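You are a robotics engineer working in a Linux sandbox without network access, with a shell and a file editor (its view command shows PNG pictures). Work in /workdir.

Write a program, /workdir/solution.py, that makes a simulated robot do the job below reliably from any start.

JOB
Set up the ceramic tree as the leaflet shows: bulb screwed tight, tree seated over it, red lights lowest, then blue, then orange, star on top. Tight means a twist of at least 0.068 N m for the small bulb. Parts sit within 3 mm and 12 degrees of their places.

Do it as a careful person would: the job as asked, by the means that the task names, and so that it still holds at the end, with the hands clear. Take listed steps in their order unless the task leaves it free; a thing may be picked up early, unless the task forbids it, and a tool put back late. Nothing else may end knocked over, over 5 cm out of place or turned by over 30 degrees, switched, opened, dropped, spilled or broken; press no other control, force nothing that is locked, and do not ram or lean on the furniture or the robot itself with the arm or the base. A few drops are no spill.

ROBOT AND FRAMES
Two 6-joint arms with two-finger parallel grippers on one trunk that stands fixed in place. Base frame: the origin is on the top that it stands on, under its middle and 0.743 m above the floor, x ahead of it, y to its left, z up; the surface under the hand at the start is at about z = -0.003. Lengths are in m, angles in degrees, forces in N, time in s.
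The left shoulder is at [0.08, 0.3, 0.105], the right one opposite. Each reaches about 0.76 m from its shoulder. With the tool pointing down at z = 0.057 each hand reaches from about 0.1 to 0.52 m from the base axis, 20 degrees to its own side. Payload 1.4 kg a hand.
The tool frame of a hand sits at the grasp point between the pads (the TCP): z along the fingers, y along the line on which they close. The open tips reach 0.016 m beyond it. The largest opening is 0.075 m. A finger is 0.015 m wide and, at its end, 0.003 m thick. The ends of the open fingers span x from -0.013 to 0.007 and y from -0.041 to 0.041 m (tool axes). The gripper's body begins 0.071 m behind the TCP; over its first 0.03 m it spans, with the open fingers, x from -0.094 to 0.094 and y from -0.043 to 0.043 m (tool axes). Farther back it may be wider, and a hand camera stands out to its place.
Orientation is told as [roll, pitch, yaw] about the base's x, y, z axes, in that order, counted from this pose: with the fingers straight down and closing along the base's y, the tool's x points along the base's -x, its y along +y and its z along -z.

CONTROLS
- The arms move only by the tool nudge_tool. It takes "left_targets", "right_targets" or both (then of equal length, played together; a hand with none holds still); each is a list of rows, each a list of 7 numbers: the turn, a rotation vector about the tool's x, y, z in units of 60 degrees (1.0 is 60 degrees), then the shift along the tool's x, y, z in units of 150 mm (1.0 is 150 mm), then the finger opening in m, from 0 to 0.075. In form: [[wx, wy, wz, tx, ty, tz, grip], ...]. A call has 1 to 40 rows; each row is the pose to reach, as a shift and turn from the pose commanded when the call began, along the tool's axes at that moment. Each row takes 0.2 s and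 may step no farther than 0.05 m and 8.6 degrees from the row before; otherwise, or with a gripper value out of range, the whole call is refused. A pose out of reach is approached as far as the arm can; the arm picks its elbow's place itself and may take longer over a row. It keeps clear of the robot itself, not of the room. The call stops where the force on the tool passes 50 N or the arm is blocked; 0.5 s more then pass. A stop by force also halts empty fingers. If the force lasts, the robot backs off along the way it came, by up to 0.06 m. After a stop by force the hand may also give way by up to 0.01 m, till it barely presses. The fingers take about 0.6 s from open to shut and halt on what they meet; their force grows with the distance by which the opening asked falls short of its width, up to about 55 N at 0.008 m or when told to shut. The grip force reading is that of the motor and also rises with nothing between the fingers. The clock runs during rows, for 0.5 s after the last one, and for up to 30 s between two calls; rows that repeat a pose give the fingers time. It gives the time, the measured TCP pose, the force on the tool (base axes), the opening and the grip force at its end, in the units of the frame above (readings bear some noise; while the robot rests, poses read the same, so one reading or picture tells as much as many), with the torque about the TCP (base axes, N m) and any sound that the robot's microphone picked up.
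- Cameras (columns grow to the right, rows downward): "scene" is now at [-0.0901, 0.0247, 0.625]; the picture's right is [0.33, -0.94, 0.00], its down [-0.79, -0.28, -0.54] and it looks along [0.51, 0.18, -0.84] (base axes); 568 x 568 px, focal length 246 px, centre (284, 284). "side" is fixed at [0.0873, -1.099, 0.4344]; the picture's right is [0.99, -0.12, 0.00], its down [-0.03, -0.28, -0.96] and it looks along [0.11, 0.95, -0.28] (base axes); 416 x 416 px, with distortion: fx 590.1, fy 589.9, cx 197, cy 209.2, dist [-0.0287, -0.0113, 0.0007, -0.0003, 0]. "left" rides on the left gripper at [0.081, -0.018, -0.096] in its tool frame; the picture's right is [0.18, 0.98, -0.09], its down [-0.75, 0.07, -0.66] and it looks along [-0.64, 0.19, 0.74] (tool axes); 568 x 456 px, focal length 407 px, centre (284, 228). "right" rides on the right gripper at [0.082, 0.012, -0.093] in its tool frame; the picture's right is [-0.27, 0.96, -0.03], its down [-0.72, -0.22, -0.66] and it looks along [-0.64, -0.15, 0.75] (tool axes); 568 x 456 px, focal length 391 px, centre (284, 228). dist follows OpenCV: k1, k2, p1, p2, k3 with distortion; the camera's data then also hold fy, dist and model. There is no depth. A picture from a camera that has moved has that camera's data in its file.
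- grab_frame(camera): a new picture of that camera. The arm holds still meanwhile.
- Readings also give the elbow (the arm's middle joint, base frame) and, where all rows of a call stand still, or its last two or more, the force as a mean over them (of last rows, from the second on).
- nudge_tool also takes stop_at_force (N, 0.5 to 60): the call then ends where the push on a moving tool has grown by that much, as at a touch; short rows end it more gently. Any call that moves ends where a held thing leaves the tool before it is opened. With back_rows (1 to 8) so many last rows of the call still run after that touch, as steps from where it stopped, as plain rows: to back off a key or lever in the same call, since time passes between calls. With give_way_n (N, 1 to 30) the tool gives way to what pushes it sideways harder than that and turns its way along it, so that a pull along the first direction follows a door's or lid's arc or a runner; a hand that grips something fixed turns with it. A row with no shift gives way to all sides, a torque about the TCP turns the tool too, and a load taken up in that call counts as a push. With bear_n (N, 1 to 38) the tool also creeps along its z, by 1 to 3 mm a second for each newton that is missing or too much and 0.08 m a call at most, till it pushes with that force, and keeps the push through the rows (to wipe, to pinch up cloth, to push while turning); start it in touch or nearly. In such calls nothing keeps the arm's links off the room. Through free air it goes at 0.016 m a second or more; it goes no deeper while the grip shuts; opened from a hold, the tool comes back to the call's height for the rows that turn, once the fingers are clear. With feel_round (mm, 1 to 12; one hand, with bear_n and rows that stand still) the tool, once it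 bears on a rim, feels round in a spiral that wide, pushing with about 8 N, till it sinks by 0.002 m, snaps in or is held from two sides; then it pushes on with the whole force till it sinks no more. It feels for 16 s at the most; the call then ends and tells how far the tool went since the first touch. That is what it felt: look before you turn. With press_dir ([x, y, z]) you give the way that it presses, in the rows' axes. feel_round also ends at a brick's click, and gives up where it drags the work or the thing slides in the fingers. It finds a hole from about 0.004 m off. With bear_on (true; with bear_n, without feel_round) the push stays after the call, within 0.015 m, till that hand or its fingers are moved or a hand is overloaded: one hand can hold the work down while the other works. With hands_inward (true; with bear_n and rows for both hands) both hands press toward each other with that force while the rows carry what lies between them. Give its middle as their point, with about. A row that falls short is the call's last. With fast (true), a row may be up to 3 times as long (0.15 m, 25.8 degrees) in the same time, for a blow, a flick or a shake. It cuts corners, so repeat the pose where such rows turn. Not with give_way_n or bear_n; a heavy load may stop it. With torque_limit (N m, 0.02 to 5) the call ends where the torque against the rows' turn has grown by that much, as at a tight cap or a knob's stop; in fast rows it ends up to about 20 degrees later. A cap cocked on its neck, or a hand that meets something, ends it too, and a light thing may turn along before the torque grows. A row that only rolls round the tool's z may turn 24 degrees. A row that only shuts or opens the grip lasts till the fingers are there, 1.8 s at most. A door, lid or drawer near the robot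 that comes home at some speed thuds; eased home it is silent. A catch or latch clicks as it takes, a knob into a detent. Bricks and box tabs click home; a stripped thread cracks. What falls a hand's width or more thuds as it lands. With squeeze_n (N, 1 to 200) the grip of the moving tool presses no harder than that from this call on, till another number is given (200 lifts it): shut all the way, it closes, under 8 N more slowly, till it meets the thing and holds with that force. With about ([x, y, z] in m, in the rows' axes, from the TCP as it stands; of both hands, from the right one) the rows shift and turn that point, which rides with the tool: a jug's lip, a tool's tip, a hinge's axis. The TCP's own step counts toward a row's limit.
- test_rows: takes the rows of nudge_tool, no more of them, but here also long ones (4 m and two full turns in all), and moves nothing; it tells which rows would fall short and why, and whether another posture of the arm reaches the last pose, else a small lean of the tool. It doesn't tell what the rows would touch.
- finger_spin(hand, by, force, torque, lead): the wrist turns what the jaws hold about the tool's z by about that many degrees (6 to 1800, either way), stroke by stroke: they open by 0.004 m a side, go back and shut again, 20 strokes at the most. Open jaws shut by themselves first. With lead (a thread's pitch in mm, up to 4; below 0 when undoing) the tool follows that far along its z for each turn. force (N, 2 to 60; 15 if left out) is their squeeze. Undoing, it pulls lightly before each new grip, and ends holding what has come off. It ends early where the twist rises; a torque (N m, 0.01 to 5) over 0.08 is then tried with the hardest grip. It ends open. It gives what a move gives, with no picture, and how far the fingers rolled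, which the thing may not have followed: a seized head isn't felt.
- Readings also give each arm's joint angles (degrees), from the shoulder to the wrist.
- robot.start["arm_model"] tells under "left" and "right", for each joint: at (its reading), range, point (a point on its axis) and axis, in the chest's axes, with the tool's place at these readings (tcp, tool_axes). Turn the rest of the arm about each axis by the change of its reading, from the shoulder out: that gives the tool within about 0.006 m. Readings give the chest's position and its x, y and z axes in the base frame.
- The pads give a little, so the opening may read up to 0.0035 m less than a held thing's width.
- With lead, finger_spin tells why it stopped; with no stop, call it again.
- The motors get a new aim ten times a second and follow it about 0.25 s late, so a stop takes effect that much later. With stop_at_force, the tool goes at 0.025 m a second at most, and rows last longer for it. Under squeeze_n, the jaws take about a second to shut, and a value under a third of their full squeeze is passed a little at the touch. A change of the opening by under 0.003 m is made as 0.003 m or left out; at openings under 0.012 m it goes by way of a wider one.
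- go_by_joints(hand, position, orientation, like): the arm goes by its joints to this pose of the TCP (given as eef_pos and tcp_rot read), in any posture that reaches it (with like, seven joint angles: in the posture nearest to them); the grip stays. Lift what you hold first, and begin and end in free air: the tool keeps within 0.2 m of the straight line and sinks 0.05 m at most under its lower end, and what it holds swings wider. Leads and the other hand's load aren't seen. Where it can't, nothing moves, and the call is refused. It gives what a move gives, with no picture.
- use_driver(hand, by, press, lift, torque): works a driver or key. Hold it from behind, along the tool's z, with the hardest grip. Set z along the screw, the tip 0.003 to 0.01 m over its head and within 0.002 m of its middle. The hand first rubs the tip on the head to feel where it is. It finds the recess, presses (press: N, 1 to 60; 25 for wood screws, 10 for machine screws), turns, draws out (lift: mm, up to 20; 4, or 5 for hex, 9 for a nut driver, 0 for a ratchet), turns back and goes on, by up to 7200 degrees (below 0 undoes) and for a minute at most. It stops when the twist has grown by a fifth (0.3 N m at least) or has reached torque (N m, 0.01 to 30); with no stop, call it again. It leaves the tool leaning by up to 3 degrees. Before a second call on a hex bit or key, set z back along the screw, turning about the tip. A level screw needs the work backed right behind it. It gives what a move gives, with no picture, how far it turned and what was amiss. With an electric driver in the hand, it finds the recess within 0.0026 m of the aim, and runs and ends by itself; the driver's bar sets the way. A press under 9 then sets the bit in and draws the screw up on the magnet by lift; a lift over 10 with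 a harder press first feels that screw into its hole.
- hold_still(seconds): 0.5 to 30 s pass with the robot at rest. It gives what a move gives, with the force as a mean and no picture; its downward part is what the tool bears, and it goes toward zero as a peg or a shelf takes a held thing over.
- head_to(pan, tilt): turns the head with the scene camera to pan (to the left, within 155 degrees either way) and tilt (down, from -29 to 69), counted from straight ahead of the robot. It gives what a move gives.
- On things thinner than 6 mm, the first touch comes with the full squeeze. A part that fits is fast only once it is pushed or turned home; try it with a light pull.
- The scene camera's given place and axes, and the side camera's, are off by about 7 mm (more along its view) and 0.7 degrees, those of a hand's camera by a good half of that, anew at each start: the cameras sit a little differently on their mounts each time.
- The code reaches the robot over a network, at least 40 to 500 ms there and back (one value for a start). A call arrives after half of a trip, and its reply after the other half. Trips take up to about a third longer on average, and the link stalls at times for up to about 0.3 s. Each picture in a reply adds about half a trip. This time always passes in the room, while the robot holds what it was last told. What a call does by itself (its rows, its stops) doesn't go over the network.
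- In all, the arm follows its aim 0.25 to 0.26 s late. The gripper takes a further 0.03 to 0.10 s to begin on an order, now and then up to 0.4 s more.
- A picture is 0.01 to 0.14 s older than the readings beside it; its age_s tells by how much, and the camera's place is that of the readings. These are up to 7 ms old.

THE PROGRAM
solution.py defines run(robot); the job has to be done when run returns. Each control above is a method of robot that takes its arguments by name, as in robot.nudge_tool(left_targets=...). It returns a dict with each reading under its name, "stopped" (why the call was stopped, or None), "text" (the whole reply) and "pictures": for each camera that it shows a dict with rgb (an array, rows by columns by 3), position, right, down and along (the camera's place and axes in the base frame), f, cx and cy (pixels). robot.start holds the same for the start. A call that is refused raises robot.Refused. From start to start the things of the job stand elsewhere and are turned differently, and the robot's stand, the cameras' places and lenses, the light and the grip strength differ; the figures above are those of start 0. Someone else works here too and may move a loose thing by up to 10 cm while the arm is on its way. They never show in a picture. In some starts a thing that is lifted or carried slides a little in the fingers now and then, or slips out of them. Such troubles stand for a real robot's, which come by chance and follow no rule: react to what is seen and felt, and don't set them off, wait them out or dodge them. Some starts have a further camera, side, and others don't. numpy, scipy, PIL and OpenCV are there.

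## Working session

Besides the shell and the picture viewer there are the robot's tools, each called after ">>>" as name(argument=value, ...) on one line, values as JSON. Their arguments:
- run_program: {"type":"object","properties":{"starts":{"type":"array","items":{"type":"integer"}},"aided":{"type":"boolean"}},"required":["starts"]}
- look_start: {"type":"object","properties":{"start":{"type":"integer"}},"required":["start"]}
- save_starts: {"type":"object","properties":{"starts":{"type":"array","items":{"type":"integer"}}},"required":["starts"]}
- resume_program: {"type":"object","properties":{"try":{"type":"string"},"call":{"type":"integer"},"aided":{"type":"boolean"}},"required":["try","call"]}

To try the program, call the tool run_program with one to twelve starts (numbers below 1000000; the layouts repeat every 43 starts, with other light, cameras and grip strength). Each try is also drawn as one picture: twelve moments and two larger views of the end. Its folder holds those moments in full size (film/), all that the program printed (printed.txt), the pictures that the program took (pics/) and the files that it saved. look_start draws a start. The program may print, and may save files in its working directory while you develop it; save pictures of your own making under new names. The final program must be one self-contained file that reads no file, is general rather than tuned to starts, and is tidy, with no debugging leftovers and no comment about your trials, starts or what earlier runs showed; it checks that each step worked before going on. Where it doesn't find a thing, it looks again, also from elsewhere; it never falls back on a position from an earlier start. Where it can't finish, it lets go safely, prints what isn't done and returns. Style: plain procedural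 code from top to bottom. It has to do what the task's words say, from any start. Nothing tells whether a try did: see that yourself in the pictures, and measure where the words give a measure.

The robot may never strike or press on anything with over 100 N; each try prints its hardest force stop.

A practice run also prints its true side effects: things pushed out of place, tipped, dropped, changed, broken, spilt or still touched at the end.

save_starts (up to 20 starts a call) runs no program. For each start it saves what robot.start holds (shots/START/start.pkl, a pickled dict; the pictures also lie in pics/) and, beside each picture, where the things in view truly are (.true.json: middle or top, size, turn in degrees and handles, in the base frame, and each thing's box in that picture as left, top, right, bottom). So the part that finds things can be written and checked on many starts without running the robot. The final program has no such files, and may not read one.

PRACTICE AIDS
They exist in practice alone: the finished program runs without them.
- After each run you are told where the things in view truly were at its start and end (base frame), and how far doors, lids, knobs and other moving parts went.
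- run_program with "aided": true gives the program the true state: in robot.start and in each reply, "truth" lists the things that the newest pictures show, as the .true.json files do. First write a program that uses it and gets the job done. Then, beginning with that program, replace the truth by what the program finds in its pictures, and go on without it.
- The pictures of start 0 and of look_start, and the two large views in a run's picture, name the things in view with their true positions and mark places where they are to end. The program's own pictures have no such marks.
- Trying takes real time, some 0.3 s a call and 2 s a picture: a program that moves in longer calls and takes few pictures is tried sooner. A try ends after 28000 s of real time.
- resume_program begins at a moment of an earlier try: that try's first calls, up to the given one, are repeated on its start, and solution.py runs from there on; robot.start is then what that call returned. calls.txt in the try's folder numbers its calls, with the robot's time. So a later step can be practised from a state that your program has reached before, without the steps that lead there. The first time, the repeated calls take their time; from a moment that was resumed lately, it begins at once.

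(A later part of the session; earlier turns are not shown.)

```bash
cd /workdir && cat src/e_edges.py src/f_world.py
```

```text
# ---------------------------------------------------------------- fitting shapes to pictures

# Weights on log red, green and blue that make a colour stand out from what is round it.
STANDS_OUT = {"white": (0.5, -0.1, 0.6), "dark": (-0.35, -0.35, -0.3), "red": (1, -1, 0), "blue": (-1, 0.1, 0.9),
              "orange": (1.1, -0.5, -0.6), "yellow": (0.2, 0.8, -1), "green": (-1, 0.6, -0.3),
              "brass": (0.5, 0.2, -1), "wood": (1.5, -1, -0.5), "crease": (1.6, 1.6, 1.6)}
ANY_CHANGE = np.float32([(0.33, 0.34, 0.33), (1.4, -1.4, 0), (0.6, 0.6, -1.2)]).T


def make_view(picture):
    rgb = np.asarray(picture["rgb"], np.float32)
    return Record(rgb=rgb, log=np.log(cv2.GaussianBlur(rgb, (0, 0), 0.7) + 14), f=picture["f"],
                           middle=np.array([picture["cx"], picture["cy"]]) - 0.5)


def pixels(view, points):
    """Where points in the camera's frame lie in its picture."""
    return points[..., :2] / np.maximum(points[..., 2:], 1e-3) * view.f + view.middle


def rays(view, uv):
    uv = (np.asarray(uv, float) - view.middle) / view.f
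    return unit(np.concatenate([uv, np.ones(uv.shape[:-1] + (1,))], -1))


def in_picture(view, uv, border=3):
    return ((uv > border) & (uv < np.array(view.rgb.shape[1::-1]) - 1 - border)).all(-1)


def sample(image, uv):
    uv = uv.astype(np.float32)
    flat = uv.reshape(len(uv), -1, 2)
    values = cv2.remap(image, flat, None, cv2.INTER_LINEAR, borderMode=cv2.BORDER_REPLICATE)
    return values.reshape(uv.shape[:-1] + image.shape[2:])


def ray_entry(part, eye, points, pad):
    """Where the rays from eye (0) through points (1) enter a convex part; inf where they miss."""
    entry = np.full(len(points), np.inf)
    off = np.linalg.norm(np.cross(unit(points - eye), part.middle - eye), axis=1)
    near = np.flatnonzero(off < part.radius + pad)
    a = part.planes[:, :3] @ eye + part.planes[:, 3] - pad
    slope = (points[near] - eye) @ part.planes[:, :3].T + 1e-12
    t = -a / slope
    enter, leave = np.where(slope < 0, t, 0).max(1), np.where(slope > 0, t, np.inf).min(1)
    entry[near] = np.where(enter < leave, enter, np.inf)
    return entry


def outline(view, parts, T, others=(), spacing=3.0):
    """The visible edge points of a shape that T carries into the camera's frame.

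    others lists what may hide it, each as (parts, T, margin)."""
    points, normals, owner = [np.zeros((0, 3))], [np.zeros((0, 2))], [np.zeros(0, int)]
    for k, part in enumerate(parts):
        corners = part.corners[carry(T, part.corners)[:, 2] > 0.03]
        if not part.weight or len(corners) < 3:
            continue
        uv = pixels(view, carry(T, corners))
        a = cv2.convexHull(uv.astype(np.float32), returnPoints=False)[:, 0]
        b = np.roll(a, -1)
        side = uv[b] - uv[a]
        length = np.linalg.norm(side, axis=1) + 1e-9
        ends = np.cumsum(length)
        count = int(np.clip(ends[-1] / spacing, 10, 40 + min(ends[-1], 3000) / 12))
        at = (np.arange(count) + 0.5) / count * ends[-1]
        e = np.searchsorted(ends, at)
        share = ((ends[e] - at) / length[e])[:, None]
        points.append(corners[a[e]] * share + corners[b[e]] * (1 - share))
        normals.append(unit(side[e][:, ::-1] * (1, -1)))
        owner.append(np.full(count, k))
    points, normals, owner = np.concatenate(points), np.concatenate(normals), np.concatenate(owner)
    seen = carry(T, points)
    beside = seen + np.c_[normals, np.zeros(len(seen))] * seen[:, 2:] / view.f
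    keep = in_picture(view, pixels(view, seen))
    eye, own_beside = inv(T)[:3, 3], carry(inv(T), beside)
    colours = np.array([part.colour for part in parts])[owner]
    for k, part in enumerate(parts):
        if part.planes is not None:
            entry = ray_entry(part, eye, own_beside, 0.0)
            keep &= (owner == k) | ~((entry < 0.992) | (np.isfinite(entry) & (colours == part.colour)))
    for other_parts, other_T, pad in others:
        eye, there = inv(other_T)[:3, 3], carry(inv(other_T), beside)
        for part in other_parts:
            if part.planes is not None:
                entry = ray_entry(part, eye, there, pad)
                keep &= ~((entry < 0.99) | (np.isfinite(entry) & (colours == part.colour) & (colours != "white")))
    owner = owner[keep]
    return Record(points=points[keep], normals=normals[keep], owner=owner,
                           mix=np.array([STANDS_OUT[part.colour] for part in parts], np.float32)[owner],
                           reverse=np.array([part.reverse for part in parts])[owner],
                           weight=np.array([part.weight for part in parts])[owner])


def edge_strength(view, edges, uv, width=1.3):
    """How well the picture at uv (n, ..., 2) shows each edge, from 0 to 1."""
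    spread = (slice(None),) + (None,) * (uv.ndim - 2)
    step = width * edges.normals[spread]
    change = sample(view.log, uv - step) - sample(view.log, uv + step)
    fall = (change * edges.mix[spread]).sum(-1)
    loose = edges.reverse > 0
    fall[loose] = np.maximum(fall[loose], (length(change[loose] @ ANY_CHANGE) - 0.02) * edges.reverse[spread][loose])
    return fall / (np.abs(fall) + 0.15)


def pixel_slopes(view, T, points):
    """The pixels of a shape's points, and how they change with a small move of the shape."""
    moved = pixels(view, carry(T @ small_move(np.eye(7, 6, -1) * 1e-5), points))
    return moved[0], np.moveaxis(moved[1:] - moved[0], 0, -1) / 1e-5


def rough_fit(view, edges, T, doubt):
    """The move within the doubt that lays the outline best on the picture, to a pixel or two."""
    uv, J = pixel_slopes(view, T, edges.points)
    whole = J.mean(0)
    spread = whole @ doubt @ whole.T + 0.1 * np.eye(2)
    gain = doubt @ whole.T @ inv(spread)
    draws = np.random.default_rng(0).normal(size=(300, 6)) * np.linspace(0, 1.2, 300)[:, None] ** 0.4
    bends = draws @ np.linalg.cholesky(doubt).T @ (np.eye(6) - gain @ whole).T
    rank = np.arange(len(uv)) - np.searchsorted(edges.owner, edges.owner)
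    starts = np.flatnonzero(rank % 12 == 0)
    slopes = np.add.reduceat(J, starts) / np.diff(np.r_[starts, len(uv)])[:, None, None]
    cells = np.clip(np.round(np.einsum("gij,kj->kgi", slopes, bends) / 2), -7, 7).astype(int)
    cells, first = np.unique(cells, axis=0, return_index=True)
    reach, extra = int(np.clip(1.5 * np.sqrt(spread.diagonal().max()), 2, 36)), np.abs(cells).max()
    line = 2.0 * np.arange(-reach - extra, reach + extra + 1)
    moves = np.stack(np.meshgrid(line, line, indexing="ij"), -1)
    strength = edge_strength(view, edges, uv[:, None, None] + moves) * edges.weight[:, None, None]
    maps = np.add.reduceat(strength, starts) / edges.weight.sum()
    windows = np.lib.stride_tricks.sliding_window_view(maps, (2 * reach + 1,) * 2, (1, 2))
    moves = moves[extra:len(line) - extra, extra:len(line) - extra]
    scores = sum(windows[g, cells[:, g, 0] + extra, cells[:, g, 1] + extra] for g in range(len(starts)))
    scores -= 0.004 * (((moves @ inv(spread)) * moves).sum(-1) + 0.3 * (draws[first] ** 2).sum(1)[:, None, None])
    k, i, j = np.unravel_index(scores.argmax(), scores.shape)
    return bends[first[k]] + gain @ moves[i, j]


def find_edges(view, edges, T, reach):
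    """For each outline point, how far outward its edge lies, how clear it is, and if its inside is the brighter."""
    uv = pixels(view, carry(T, edges.points))
    n = edges.normals
    along = n[:, ::-1] * (1, -1)
    across = np.array([-1.0, 0, 1])[:, None, None] * along[:, None, None]
    offsets = np.arange(-reach, reach + 0.1, 0.5)
    strength = edge_strength(view, edges, uv[:, None, None] + across + offsets[:, None] * n[:, None, None]).mean(1)
    strength /= 1.001 - strength
    peak = (strength * np.exp(-0.5 * (offsets / reach) ** 2)).argmax(1)
    offset, clear = offsets[peak], strength[np.arange(len(uv)), peak]
    clear = np.where((peak > 0) & (peak < len(offsets) - 1), clear, 0)
    window = np.linspace(-2.5, 2.5, 11)
    for _ in range(2):
        line = uv[:, None, None] + across + (offset[:, None, None] + window)[..., None] * n[:, None, None]
        colour = sample(view.rgb, line).mean(1)
        inner, outer = colour[:, :2].mean(1), colour[:, -2:].mean(1)
        change = inner - outer
        grey = unit(inner + outer + 1)
        way = change - 0.7 * grey * (change * grey).sum(1, keepdims=True)
        share = ((colour - outer[:, None]) * way[:, None]).sum(-1) / ((change * way).sum(1)[:, None] + 1e-3)
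        offset = offset + np.clip(0.5 * share[:, 1:-1].sum(1) - 2.25, -1, 1)
    brighter = np.tanh(5 * np.log((inner.sum(1) + 30) / (outer.sum(1) + 30)))
    return (uv * n).sum(1) + offset, np.clip((clear - 0.25) / 0.9, 0, 1), brighter


def fit_shape(view, parts, T, doubt, others=()):
    """Fits a shape's pose in the camera's frame, from T with covariance doubt (a move in the shape's frame).

    Gives the pose, what the picture alone says about it, and the share of the outline that was found."""
    edges = outline(view, parts, T, others)
    if len(edges.points) < 12:
        return None
    prior = np.zeros((7, 7))
    prior[:6, :6], prior[6, 6] = inv(doubt), 1 / 0.25 ** 2
    x = np.r_[rough_fit(view, edges, T, doubt), 0]  # the move, and how many pixels too wide bright things look
    for search, noise in ((5.0, 2.5), (3.5, 1.2), (2.5, 0.7), (2.0, 0.5)):
        edges = outline(view, parts, T @ small_move(x), others)
        if len(edges.points) < 12:
            return None
        found, clear, brighter = find_edges(view, edges, T @ small_move(x), search)
        for _ in range(4):
            uv, J = pixel_slopes(view, T @ small_move(x), edges.points)
            J = np.c_[(J * edges.normals[..., None]).sum(1), brighter]
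            miss = found - (uv * edges.normals).sum(1) - x[6] * J[:, 6]
            weight = edges.weight * clear / (1 + (miss / noise) ** 2) ** 2
            told = J.T @ (J * weight[:, None])
            x += np.linalg.solve(told + prior, J.T @ (weight * miss) - prior @ x)
    told[6, 6] += prior[6, 6]
    told = told[:6, :6] - np.outer(told[:6, 6], told[6, :6]) / told[6, 6]
    hit = (clear > 0.15) & (np.abs(miss) < 1.2)
    return Record(pose=T @ small_move(x), move=x[:6], told=told, pull=(told + prior[:6, :6]) @ x[:6],
                           share=edges.weight @ hit / edges.weight.sum(), count=edges.weight @ hit,
                           surprise=x[:6] @ prior[:6, :6] @ x[:6], edges=edges, hit=hit, found=found, clear=clear, wide=x[6])



# ---------------------------------------------------------------- what is where
# One Kalman filter holds the faults of the arms and cameras, the table's height, the size of the set
# and the pose of each thing. Every outline that is found in a picture improves all of them.

def new_unknowns(spread, mean=0.0):
    slot = len(S.x) + np.arange(len(spread))
    S.x = np.r_[S.x, np.zeros(len(spread)) + mean]
    S.P = np.pad(S.P, (0, len(spread)))
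    S.P[slot, slot] = np.square(spread)
    return slot


def with_changes():
    """The unknowns, followed by copies with each one changed a little."""
    return S.x + 1e-6 * np.eye(len(S.x) + 1, len(S.x), -1)


def pose_slopes(poses):
    """How a pose, worked out for with_changes(), moves in its own frame with each unknown."""
    return move_size(inv(poses[0]) @ poses[1:]).T / 1e-6


def learn(slopes, told, pull):
    """Takes in a measurement, given as its information matrix and that times its miss."""
    gain = S.P @ slopes.T @ inv(np.eye(len(told)) + told @ slopes @ S.P @ slopes.T)
    S.x = S.x + gain @ pull
    S.P = S.P - gain @ told @ slopes @ S.P
    S.P = (S.P + S.P.T) / 2


def assume_zero(values, spread):
    """Takes in that some values, worked out for with_changes(), are about zero."""
    told = np.eye(values.shape[1]) / np.square(spread)
    learn((values[1:] - values[0]).T / 1e-6, told, -told @ values[0])


def table_height(x=None):
    return (S.x if x is None else x)[..., 0]


def size(x=None):
    return (S.x if x is None else x)[..., 1]


def joint_faults(hand, q, x):
    """How far the joints truly are from their readings q."""
    arm, load = S.arm[hand], joint_loads(q, S.arm[hand].weight)
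    return (x[..., arm.offset] + x[..., arm.drift] + x[..., arm.gain] * q + x[..., arm.sag] * load
            + x[..., arm.hang] * np.tanh(load / 0.1) + x[..., arm.play] * arm.last_way)


def links(hand, q, x=None):
    """The true frames of the links and the TCP at joint readings q."""
    x = S.x if x is None else x
    return plain_links(shift(*shoulder(hand)) @ small_move(x[..., S.arm[hand].foot]), q + joint_faults(hand, q, x))


def tool_at(hand, q=None, x=None):
    return links(hand, S.arm[hand].joints if q is None else q, x)[-1]


def joints_for(hand, T):
    """The joint readings at which the TCP truly has pose(s) T."""
    true = q = plain_joints(shift(*shoulder(hand)) @ small_move(S.x[S.arm[hand].foot]), T)
    for _ in range(3):
        q = true - joint_faults(hand, q, S.x)
    return q


def joint_room(hand, q):
    """How far the arm is from a joint's end, from having its wrist over the shoulder, and from being stretched.

    The more an arm's readings are off, the sooner they become unreliable as it stretches."""
    fore, pitch = q[..., 1] + q[..., 2], q[..., 1] + q[..., 2] + q[..., 3]
    out = 0.02 + 0.264 * np.sin(q[..., 1]) - 0.06 * np.cos(fore) + 0.245 * np.sin(fore) + 0.074 * np.sin(pitch)
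    x, y = S.x[S.arm[hand].foot[:2]]
    stretched = np.clip(13 + 2.3 * np.abs(x * np.cos(q[..., 0]) + y * np.sin(q[..., 0])) / MM, 28, 56) * DEG
    room = np.minimum(np.minimum(q - LOWEST, HIGHEST - q).min(-1), q[..., 2] - stretched)
    return np.nan_to_num(np.minimum(np.minimum(room, pitch - 20 * DEG), 4 * (out - 0.06)), nan=-1.0)


def mount_of(hand, x=None):
    """The hand camera's pose in the tool's frame."""
    return S.arm[hand].bracket @ small_move((S.x if x is None else x)[..., S.arm[hand].mount])


def camera_at(camera, x=None):
    if camera in SIDE:
        return tool_at(camera, x=x) @ mount_of(camera, x)
    return S.head @ small_move((S.x if x is None else x)[..., S.head_fault])


def footing(thing, x):
    """A thing, or a seat for one, rides on the table (None), on a hand, or on another thing."""
    if thing.on is None:
        return shift(0, 0, table_height(x)) @ thing.anchor
    if thing.on in SIDE:
        return tool_at(thing.on, x=x) @ thing.anchor
    return pose_of(thing.on, x) @ scaled(thing.anchor, size(x))


def pose_of(thing, x=None):
    x = S.x if x is None else x
    return footing(thing, x) @ small_move(x[..., thing.slot])


def tie(slot, poses):
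    """Makes six unknowns stand for the doubt about a pose that was worked out for with_changes()."""
    slopes = pose_slopes(poses)
    S.x[slot] = 0
    S.P[slot] = slopes @ S.P
    S.P[:, slot] = S.P @ slopes.T


def ride_on(thing, carrier):
    """Gives a thing another carrier, leaving it where it is."""
    x = with_changes()
    poses = pose_of(thing, x)
    thing.on, thing.anchor = carrier, np.eye(4)
    thing.anchor = scaled(inv(footing(thing, S.x)) @ poses[0], 1 / size() if carrier in S.things else 1)
    tie(thing.slot, inv(footing(thing, x)) @ poses)


def spot_on(thing, point):
    """Where a point of a thing's shape (in mm) is."""
    return point_of(pose_of(thing), np.asarray(point) * MM * size())


def set_pose(thing, on, anchor, doubt):
    thing.on, thing.anchor = on, anchor
    S.x[thing.slot] = S.P[thing.slot] = S.P[:, thing.slot] = 0
    unsettle(thing, doubt)


def unsettle(thing, doubt):
    S.P[np.ix_(thing.slot, thing.slot)] += doubt


def free_slot():
    slot = S.spare_slots.pop() if S.spare_slots else new_unknowns(np.zeros(6))
    S.x[slot] = S.P[slot] = S.P[:, slot] = 0
    return slot


def new_thing(kind, on, anchor, doubt):
    thing = Record(number=next(S.numbers), kind=kind, slot=free_slot(), tries=0, misses=0, sure=True)
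    set_pose(thing, on, anchor, doubt)
    S.things.append(thing)
    return thing


def forget(thing):
    S.things = [other for other in S.things if other is not thing]
    S.spare_slots.append(thing.slot)
    for rider in riders(thing):
        forget(rider)


def riders(carrier):
    return [thing for thing in S.things if thing.on == carrier]


def all_of(*kinds):
    return [thing for thing in S.things if thing.kind in kinds]


def the(kind):
    if not all_of(kind):
        raise Trouble("the %s was not found" % kind)
    return all_of(kind)[0]


def told_tool_pose(reply, hand):
    T = shift(*reply[hand + "_eef_pos"])
    T[:3, :3] = Rotation.from_euler("xyz", reply[hand + "_tcp_rot"], degrees=True).as_matrix() * (-1, 1, -1)
    return T


def told_camera_pose(picture):
    T = shift(*picture["position"])
    T[:3, :3] = Rotation.from_matrix(np.array([picture[axis] for axis in ("right", "down", "along")]).T).as_matrix()
    return T


def begin_arm(hand, start):
    T = told_tool_pose(start, hand)
    S.arm[hand] = arm = Record(
        aim=T, joints=plain_joints(shift(*shoulder(hand)), T), last_way=np.zeros(6),
        usual_lag=np.ones((2, 6)), lag=np.ones((2, 6)), weight=0.0, busy=[],
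        grip=0.075, opening=start[hand + "_gripper_width"], view=make_view(start["pictures"][hand]),
        bracket=inv(T) @ told_camera_pose(start["pictures"][hand]),
        offset=new_unknowns(np.array([1, 1, 1.5, 2, 1.5, 1.5]) * DEG),
        drift=new_unknowns(DRIFT), gain=new_unknowns(np.full(6, 0.004)),
        sag=new_unknowns(np.array([0, 0.06, 0.12, 0.3, 0.4, 0]) * DEG, np.array([0, 0.03, 0.06, 0.38, 0.35, 0]) * DEG),
        hang=new_unknowns(np.full(6, 0.15 * DEG), 0.12 * DEG),
        play=new_unknowns(np.full(6, 0.08 * DEG), -np.array([0.1, 0.04, 0.02, 0.03, 0.04, 0.13]) * DEG),
        foot=new_unknowns([12 * MM, 8 * MM, 6 * MM, 0.4 * DEG, 0.8 * DEG, 0.7 * DEG], [0, 0, 0, 0, -0.8 * DEG, 0]),
        mount=new_unknowns([3 * MM, 3 * MM, 6 * MM, 0.3 * DEG, 0.3 * DEG, 0.3 * DEG]))
    for swing in (0, -50 * DEG * SIDE[hand]):
        q = np.array([swing, 25 * DEG, 90 * DEG, 65 * DEG, 0, 0])
        told = plain_links(shift(*shoulder(hand)), q)[-1]
        assume_zero((tool_at(hand, q, with_changes()) - told)[:, :3, 3], 6 * MM)


DRIFT = np.array([0.12, 0.1, 0.1, 0.15, 0.15, 0.2]) * DEG  # joint faults that change with the posture


def begin(robot):
    S.robot, S.random, S.numbers = robot, np.random.default_rng(0), itertools.count()
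    S.x, S.P, S.arm, S.things, S.spare_slots = np.zeros(0), np.zeros((0, 0)), {}, [], []
    S.leaflet, S.bottles, S.lost_at, S.at_work, S.tight = None, [], [], None, False
    new_unknowns([5 * MM, 0.045], [-5 * MM, 1])
    bulb, star, light = new_unknowns([0.015] * 3, 1)
    S.own_size = {"bulb": bulb, "star": star, **dict.fromkeys(LIGHTS, light)}
    S.head_fault = new_unknowns([5 * MM, 5 * MM, 10 * MM, 0.5 * DEG, 0.5 * DEG, 0.5 * DEG])
    S.head = told_camera_pose(robot.start["pictures"]["scene"])
    for hand in SIDE:
        begin_arm(hand, robot.start)


def note_joints(hand, reply):
    arm = S.arm[hand]
    q = (np.delete(reply[hand + "_joint angles"], 2) - (0, 0, 0, 0, 90, 0)) * DEG
    q[[0, 4, 5]] *= -SIDE[hand]
    poses = plain_links(shift(*shoulder(hand)), q + 1e-6 * np.eye(7, 6, -1))[-1]
    noise = np.repeat([0.1 * MM, 0.05 * DEG], 3)
    J, miss = pose_slopes(poses) / noise[:, None], move_size(inv(poses[0]) @ told_tool_pose(reply, hand)) / noise
    q += np.linalg.solve(J.T @ J + np.eye(6) / (0.035 * DEG) ** 2, J.T @ miss)
    moved = q - arm.joints
    kept = np.exp(-np.abs(moved).max() / (25 * DEG) - 0.1 * np.tanh(np.abs(moved) / (0.5 * DEG)) - 0.01)
    S.x[arm.drift] *= kept
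    S.P[arm.drift] *= kept[:, None]
    S.P[:, arm.drift] *= kept
    S.P[arm.drift, arm.drift] += (1 - kept ** 2) * DRIFT ** 2
    arm.last_way = np.clip(arm.last_way + np.where(np.abs(moved) > 0.06 * DEG, moved, 0) / (0.2 * DEG), -1, 1)
    arm.joints, arm.width = q, reply[hand + "_gripper_width"]
    arm.opening = max([arm.width] + [width_of(thing.kind, inv(thing.anchor)) for thing in riders(hand)])


# ---------------------------------------------------------------- looking

LANDMARKS = ("board", "tree", "base")


def middle_of(thing):
    return shift(0, 0, MIDDLE[thing.kind] * MM)


def take_picture(camera):
    picture = S.robot.grab_frame(camera=camera)["pictures"][camera]
    view = make_view(picture)
    if camera not in SIDE:
        S.head = told_camera_pose(picture)
    view.camera, view.pose, view.slot, view.robot = camera, camera_at(camera), None, robot_parts(camera)
    return view


def keep_view(view):
    """Puts the camera's pose into the filter, so that the view stays of use when the camera has moved on."""
    view.pose, view.slot = camera_at(view.camera), free_slot()
    tie(view.slot, camera_at(view.camera, with_changes()))
    return view


def robot_parts(camera):
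    """The robot's own shapes, each with its pose in the camera's frame and a margin."""
    shapes, back = [], inv(camera_at(camera))
    for hand in SIDE:
        frames = links(hand, S.arm[hand].joints)
        shapes.append((hand_shape(S.arm[hand].opening), back @ frames[6], (1.2 if hand == camera else 4) * MM))
        if hand != camera:
            shapes += [(parts, back @ frames[k], 0) for k, parts in ARM_SHAPES.items()]
            shapes.append((wrapped(camera_balls(hand)), back @ frames[6], 0))
    return shapes


def as_seen(view, pose, x=None):
    """A pose in the camera's frame, in the shapes' own scale."""
    x = S.x if x is None else x
    camera = camera_at(view.camera, x) if view.slot is None else view.pose @ small_move(x[..., view.slot])
    return scaled(inv(camera) @ pose, 1 / size(x))


def hiders(view, thing=None):
    """All that may hide a thing in a picture, for outline()."""
    others = [(parts, np.diag([1 / size()] * 3 + [1]) @ T, margin) for parts, T, margin in view.robot]
    for other in S.things:
        if other is not thing:
            holder = thing is not None and other is thing.on or other.kind == "board"
            others.append((SHAPES[other.kind], as_seen(view, pose_of(other)), (-0.3 if holder else 1) * MM))
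    return others


def covered(view, shapes):
    """The pixels that these shapes (as from hiders) cover."""
    mask = np.zeros(view.rgb.shape[:2], np.uint8)
    for parts, T, _ in shapes:
        for piece in parts:
            corners = carry(T, piece.corners)
            if (corners[:, 2] > 0.01).sum() > 2:
                uv = np.clip(pixels(view, corners[corners[:, 2] > 0.01]), -3000, 3000)
                cv2.fillConvexPoly(mask, cv2.convexHull(uv.round().astype(np.int32)), 1)
    return mask


def learn_from_fit(slopes, fit, floor):
    """floor: the part of the doubt that no number of edge points removes."""
    trust = inv(np.eye(6) + fit.told @ floor)
    learn(slopes, trust @ fit.told, trust @ fit.pull)


def match(view, thing, extra):
    """Fits a thing near where it is believed to be; extra is doubt on top of what the filter has."""
    middle, big = (as_seen(view, pose_of(thing)) @ middle_of(thing))[:3, 3], thing.kind in LANDMARKS
    if middle[2] < 0.02 or not big and (middle[2] < 0.04 or not in_picture(view, pixels(view, middle), 0)):
        return None
    x = with_changes()
    poses = as_seen(view, pose_of(thing, x), x)
    if thing.kind in S.own_size:
        poses = scaled(poses, 1 / x[:, S.own_size[thing.kind]])
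    slopes = pose_slopes(poses)
    slack = doubt_of(0.15, 0.12 if big else 0.7, middle_of(thing))
    fit = fit_shape(view, SHAPES[thing.kind], poses[0], slopes @ S.P @ slopes.T + extra + slack, hiders(view, thing))
    if fit is None or fit.edges.weight.sum() < (40 if big else 14):
        return None
    fit.slopes, fit.slack, fit.extra = slopes, slack, extra
    fit.worth = fit.share - (0.55 if big else 0.68) - (fit.surprise > 30)
    return fit


def track(view, thing, extras=(0.0,)):
    """True if the picture shows the thing about where it was believed to be; None if it could not show it.

    Each further extra doubt is taken up only if the picture then fits clearly better."""
    thing.fit = fit = match(view, thing, extras[0])
    if fit is None:
        return None
    handicap = 0.1 + 3 / fit.edges.weight.sum()
    for extra in extras[1:]:
        wider = match(view, thing, extra) if fit.worth < 0.3 - handicap else None
        if wider is not None and wider.worth > max(fit.worth + handicap, handicap - 0.1):
            thing.fit = fit = wider
    S.fits.append((thing.kind, fit))  # DEV
    if fit.worth > 0:
        unsettle(thing, fit.extra)
        learn_from_fit(fit.slopes, fit, fit.slack)
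    return bool(fit.worth > 0)


def find_fingers(hand):
    """Measures how the hand's camera sits, from the fingers in its picture."""
    view = take_picture(hand)
    poses = inv(mount_of(hand, with_changes()))
    slopes = pose_slopes(poses)
    fit = fit_shape(view, hand_shape(S.arm[hand].opening), poses[0], slopes @ S.P @ slopes.T + doubt_of(0.2, 0.05))
    if fit is None or fit.share < 0.7:
        return False
    learn_from_fit(slopes, fit, doubt_of(0.25, 0.15))
    return True
```

```bash
cd /workdir && cat src/g_move.py src/h_room.py
```

```text
# ---------------------------------------------------------------- moving
# A joint stops short of its aim because of friction. That lag is learnt and added to each aim.

STIFFNESS = np.array([80, 85, 52, 10, 10, 10])  # N m for a radian


def friction(hand, q):
    loads = np.abs(joint_loads(q, S.arm[hand].weight))
    return ((0.27, 0.3, 0.3, 0.45, 0.55, 0.55) + (0, 0.1, 0.09, 0.35, 0.7, 0) * loads) * DEG


def droop(hand, q):
    """How far the joints give under the weight that the hand holds."""
    return S.arm[hand].weight * levers(q) / STIFFNESS


def pull_of(hand):
    """How far each joint is short of where it would be without friction."""
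    arm = S.arm[hand]
    return told_joints(hand, arm.aim) + droop(hand, arm.joints) - arm.joints


def told_joints(hand, T):
    return plain_joints(shift(*shoulder(hand)), T)


def told_pose(hand, q):
    return plain_links(shift(*shoulder(hand)), q)[-1]


def note(reply):
    S.reply = reply
    for hand in SIDE:
        note_joints(hand, reply)
    return reply


def reset_aim(hand):
    """Makes the arm's aim known again, after a call that ended early or moved by itself."""
    T = told_pose(hand, S.arm[hand].joints)
    angles = Rotation.from_matrix(T[:3, :3] * (-1, 1, -1)).as_euler("xyz", degrees=True)
    S.arm[hand].aim = T
    try:
        note(S.robot.go_by_joints(hand=hand, position=T[:3, 3].tolist(), orientation=angles.tolist()))
    except S.robot.Refused as e:
        print("REFUSED", e)  # DEV


def send(hand, aims, still=1, pace=1.0, **options):
    """Runs the arm's aim through these joint angles. False if the call ended early."""
    arm = S.arm[hand]
    poses = []
    for a, b in zip([told_joints(hand, arm.aim)] + list(aims), aims):
        for count in range(1, 200):
            T = told_pose(hand, np.linspace(a, b, count + 1))
            steps = move_size(inv(T[:-1]) @ T[1:])
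            if length(steps[:, :3]).max() < 0.045 * pace and length(steps[:, 3:]).max() < 8 * DEG * pace ** 0.5:
                break
        poses += list(T[1:])
    poses += poses[-1:] * still
    for first in range(0, len(poses), 20):
        rows = move_size(inv(arm.aim) @ np.array(poses[first:first + 20]))
        rows = np.c_[rows[:, 3:] / (60 * DEG), rows[:, :3] / 0.15, np.full(len(rows), arm.grip)]
        reply = note(S.robot.nudge_tool(**{hand + "_targets": rows.tolist()}, **options))
        arm.aim = poses[first:first + 20][-1]
        if reply["stopped"] or "out of reach" in reply["text"]:
            reset_aim(hand)
            return False
    return True


def follow(hand, way, lead=1.0, free=True, **options):
    """Takes the joints along a list of postures, with each aim ahead by the joint's lag."""
    arm, six = S.arm[hand], np.arange(6)
    start, ahead, ways, aims = arm.joints, 0.8 * pull_of(hand), np.zeros(6), []
    if np.abs(way[-1] - start).max() > 10 * DEG:
        arm.lag = arm.usual_lag.copy()
    for a, b in zip([start] + list(way), way):
        moving = np.abs(b - a) > 0.015 * DEG
        ways = np.where(moving, np.sign(b - a), ways)
        lag = ways * arm.lag[(ways > 0).astype(int), six] * friction(hand, b) * lead
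        turned_back = np.abs((lag - ahead) * moving).max() > 0.5 * DEG
        ahead = np.where(moving, lag, ahead)
        aims += [q + ahead - droop(hand, q) for q in ([a, b] if turned_back else [b])]
    done = send(hand, aims, **options)
    if done and free:
        if arm.weight:
            give = levers(arm.joints) / STIFFNESS * (np.abs(arm.joints - start) > 0.3 * DEG)
            arm.weight = np.clip(arm.weight + give @ (ahead - pull_of(hand)) / (give @ give + 2e-5), 1, 12)
        lag = pull_of(hand) * ways / friction(hand, arm.joints)
        for j in np.flatnonzero(ways):
            k, went = int(ways[j] > 0), (arm.joints[j] - start[j]) * ways[j]
            if went < 0.06 * DEG:
                arm.lag[k, j] = np.clip(lag[j] + 0.05, arm.lag[k, j], 3)
            elif moving[j]:
                arm.lag[k, j] += 0.5 * (np.clip(lag[j], -0.5, 3) - arm.lag[k, j])
                arm.usual_lag[k, j] += 0.15 * (np.clip(lag[j], 0, 2.2) - arm.usual_lag[k, j])
    return done


JOINT_SETS = np.array(list(itertools.product((0, 1), repeat=6)), float)[1:]


def miss_of(T, goal, point):
    """How far a point of the tool, and the tool's turn, are from those at the goal (base axes)."""
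    turned = Rotation.from_matrix(goal[:3, :3] @ np.swapaxes(T[..., :3, :3], -1, -2)).as_rotvec()
    return np.concatenate([point_of(goal, point) - point_of(T, point), turned], -1)


def edge_to(hand, goal, point, within, degrees=1.5, tries=5, free=True):
    """Brings a point of the tool to within (x, y, z) mm of its place, using the joints that do so most surely."""
    arm, allowed = S.arm[hand], np.r_[np.ones(3) * within * MM, np.ones(3) * degrees * DEG]
    for attempt in range(tries + 1):
        misses = miss_of(tool_at(hand, arm.joints + 1e-5 * np.eye(7, 6, -1)), goal, point) / allowed
        if length(misses[0]) < 1 or attempt == tries:
            return length(misses[0]) < 1.5
        J = (misses[0] - misses[1:]).T / 1e-5
        used = J * JOINT_SETS[:, None]
        steps = np.linalg.solve(np.swapaxes(used, 1, 2) @ used + np.eye(6) / (12 * DEG) ** 2,
                                (misses[0] @ used)[..., None])[..., 0]
        going_on = pull_of(hand) * np.sign(steps) > 0.4 * friction(hand, arm.joints)
        scatter = np.where(going_on, 0.1, 0.16) * DEG * JOINT_SETS
        best = (((misses[0] - steps @ J.T) ** 2).sum(1) + scatter ** 2 @ (J ** 2).sum(0)
                + 1e6 * (joint_room(hand, arm.joints + steps) < min(joint_room(hand, arm.joints), 0))).argmin()
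        if not follow(hand, [arm.joints + steps[best]], np.where(going_on[best], 1, 0.9), free, pace=0.4):
            return False


# ---------------------------------------------------------------- finding the big things with the head camera

GRID = np.stack(np.meshgrid(np.arange(0.02, 0.85, 0.006), np.arange(-0.7, 0.75, 0.006), [0.0], indexing="ij"), -1)[:, :, 0]
CARD = turn(1, 28 * DEG)  # the leaflet leans back from its lower edge
LEAFLET = [part(carry(CARD, oblong(210, 148.5, 0, 8)[:, [2, 0, 1]] + (0, 0, 151)), "white", reverse=0.6, solid=False)]


def on_table(mm, degrees):
    """The doubt about a thing that stands flat."""
    return doubt_of(np.array([mm, mm, 0.1]), np.array([0.05, 0.05, degrees]))


def disc(radius):
    return cv2.getStructuringElement(cv2.MORPH_ELLIPSE, (2 * int(radius) + 1,) * 2)


def from_above(view, image, height):
    """A picture laid out over GRID at a height above the table."""
    points = carry(inv(view.pose), GRID + UP * (table_height() + height))
    return sample(image.astype(np.float32), pixels(view, points))


def at_height(view, uv, height):
    """The points that pixels show, if they lie at this height above the table."""
    eye, ray = view.pose[:3, 3], rays(view, uv) @ view.pose[:3, :3].T
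    return eye + ray * (table_height() + height - eye[2]) / np.minimum(ray[..., 2:], -0.05)


def best_places(score, count):
    tops = np.argwhere(score >= ndimage.maximum_filter(score, 15))
    return [GRID[i, j] for i, j in sorted(tops, key=lambda at: -score[tuple(at)])[:count]]


def blob_score(view, colour, height, inner, outer):
    """How much a disc about each place stands out, on all sides, from what is round it."""
    image = cv2.GaussianBlur(from_above(view, view.log @ STANDS_OUT[colour], height), (0, 0), 1)
    score = 0
    for a in np.arange(16) * np.pi / 8:
        within, beyond = (ndimage.shift(image, np.array([np.cos(a), np.sin(a)]) * r / 0.006, order=0, mode="nearest")
                          for r in (inner, outer))
        score = score + (within - beyond) / (np.abs(within - beyond) + 0.12)
    return score * (1 - from_above(view, covered(view, hiders(view)), height))


def best_fit(view, parts, anchors, doubt, thing=None):
    """Of several poses on the table, the one from which the shape fits the picture best: (fit, pose)."""
    others = hiders(view, thing)
    fits = [fit_shape(view, parts, as_seen(view, shift(0, 0, table_height()) @ T), doubt, others) for T in anchors]
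    fit = max(filter(None, fits), key=lambda f: f.count * f.share ** 2, default=None)
    if fit is None:
        return None, None
    T = view.pose @ scaled(fit.pose, size())
    return fit, shift(*at_height(view, pixels(view, fit.pose[:3, 3]), 0)[:2], 0) @ turn(2, heading(T[:, 0]))


def table_colour(view):
    near = (length(GRID - (0.25, 0, 0)) < 0.3) & (from_above(view, covered(view, hiders(view)), 0) == 0)
    return np.median(from_above(view, view.log, 0)[near], axis=0)


def tree_guesses(view):
    """Places and turns at which bright spots lie like the tree's cups round something dark or green."""
    free = 1 - covered(view, hiders(view))
    spots = cv2.morphologyEx(view.log @ np.float32(STANDS_OUT["white"]), cv2.MORPH_TOPHAT, disc(5))
    spots = np.clip(cv2.dilate(cv2.GaussianBlur(spots, (0, 0), 1), disc(1)), 0, 0.6) * free
    green = np.clip((view.log - table_colour(view)) @ STANDS_OUT["green"], 0, 0.5) * free
    body = sum(cv2.GaussianBlur(from_above(view, green, z), (0, 0), 3) for z in (0.02, 0.06, 0.1))
    if S.leaflet is not None:
        body *= from_above(view, covered(view, [(LEAFLET, inv(view.pose) @ S.leaflet, 0)]), 0) == 0
    scores = np.zeros((12,) + body.shape)
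    for cups in CUPS.values():
        level = from_above(view, spots, cups[0][2] * MM * size())
        for k, score in enumerate(scores):
            for cup in carry(turn(2, k * 7.5 * DEG), cups) * MM * size():
                score += ndimage.shift(level, -cup[:2] / 0.006, order=0) * body
    return [shift(*at) @ turn(2, yaw * DEG) for at in best_places(scores.max(0), 5) for yaw in range(0, 90, 15)]


def find_big(view, kind):
    """Looks for the base, the board or the tree all over the table."""
    if kind == "base":
        guesses = [shift(*at) for at in best_places(blob_score(view, "white", 0.012, 0.045, 0.078), 6)]
    elif kind == "board":
        guesses = [shift(*at) @ turn(2, yaw * DEG) for yaw in range(0, 360, 18)
                   for at in best_places(blob_score(view, "wood", 0.012, 0.065, 0.145), 2)]
    else:
        guesses = tree_guesses(view)
    fit, T = best_fit(view, SHAPES[kind], guesses, on_table(16, 7) + doubt_of(np.array([0, 0, 12]), 0.5))
    S.fits.append((kind, fit))  # DEV
    if fit is not None and fit.share > (0.45 if kind == "tree" else 0.55):
        thing = new_thing(kind, None, T, on_table(15, 5))
        track(view, thing)
        thing.sure = False


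def find_leaflet(view):
    """The pose of the middle of the leaflet's lower edge, or None."""
    ink = cv2.morphologyEx(view.log.mean(-1), cv2.MORPH_BLACKHAT, disc(4)) > 0.3
    ink = ink & (cv2.dilate(covered(view, hiders(view)), disc(4)) == 0)
    guesses = []
    for at in best_places(ndimage.gaussian_filter(from_above(view, ink, 0.15), 12, mode="constant"), 2):
        places = GRID[length(GRID - at + 0.07 * unit(at)) < 0.26]
        for yaw in np.arange(-60, 61, 3) * DEG:
            T = shift(0, 0, table_height()) @ turn(2, yaw)
            edges = outline(view, LEAFLET, inv(view.pose) @ shift(*places.mean(0)) @ T, spacing=14)
            if len(edges.points) > 8:
                uv = pixels(view, carry(inv(view.pose), carry(T, edges.points)[:, None] + places))
                score = edge_strength(view, edges, uv, 2.5).mean(0)
                guesses.append((score.max(), shift(*places[score.argmax()]) @ turn(2, yaw)))
    guesses = [T for _, T in sorted(guesses, key=lambda guess: -guess[0])[:8]]
    parts = [part(LEAFLET[0].corners / MM / size(), "white", reverse=0.6, solid=False)]
    fit, T = best_fit(view, parts, guesses, on_table(12, 2) + doubt_of(np.array([0, 0, 8]), 1))
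    S.fits.append(("leaflet", fit))  # DEV
    return shift(0, 0, table_height()) @ T if fit is not None and fit.share > 0.45 else None


def find_bottles(view):
    """The feet of other things that stand on the table."""
    shapes = hiders(view)
    if S.leaflet is not None:
        shapes.append((LEAFLET, inv(view.pose) @ S.leaflet, 0))
    known = cv2.dilate(covered(view, shapes), disc(2))
    off = cv2.GaussianBlur(view.log, (0, 0), 1) - table_colour(view)
    light = off.mean(-1)
    foreign = np.maximum(length(off - light[..., None]) / (0.09 + 0.07 * np.abs(light)), light / 0.35)
    foreign = np.clip(np.maximum(foreign, -light / 0.85) * 2 - 1.3, 0, 1) * (1 - known)
    feet = GRID.reshape(-1, 1, 3) + UP * table_height()
    away = unit((feet - view.pose[:3, 3]) * (1, 1, 0))
    across, column = np.cross(UP, away), feet + UP * np.linspace(0.01, 0.11, 6)[:, None]

    def at(image, points):
        return sample(image.astype(np.float32), np.swapaxes(pixels(view, carry(inv(view.pose), points)), 0, 1)
                      .reshape(-1, GRID.shape[1], 2)).reshape(-1, *GRID.shape[:2], *image.shape[2:])

    def side(radius):
        step = length(at(view.log, column + across * (radius - 0.005)) - at(view.log, column + across * (radius + 0.005)))
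        return np.minimum(step / 0.35, 1).mean(0)

    sides = np.max([np.sqrt(side(r) * side(-r)) for r in (0.02, 0.026, 0.032, 0.038, 0.045)], axis=0)
    body = np.mean([at(foreign, column + across * r).mean(0) for r in (-0.012, 0, 0.012)], axis=0)
    before = at(foreign, feet - away * np.array([0.045, 0.06, 0.075])[:, None]).mean(0)
    score = sides * body * (1 - before) * (length(GRID) > 0.25)
    for hand in SIDE:
        score *= length((GRID - shoulder(hand))[..., :2]) > 0.15
    if S.leaflet is not None:
        score *= carry(inv(S.leaflet), GRID)[..., 0] < 0.22
    bottles = []
    for foot in best_places(score, 6):
        near = [length((foot - other) * (1, 1, 0)) < 0.07 for other in bottles]
        if score[length(GRID - foot) < 1e-6][0] > 0.42 and not any(near):
            bottles.append(foot + UP * table_height())
    S.dbg = score  # DEV
    return bottles
```

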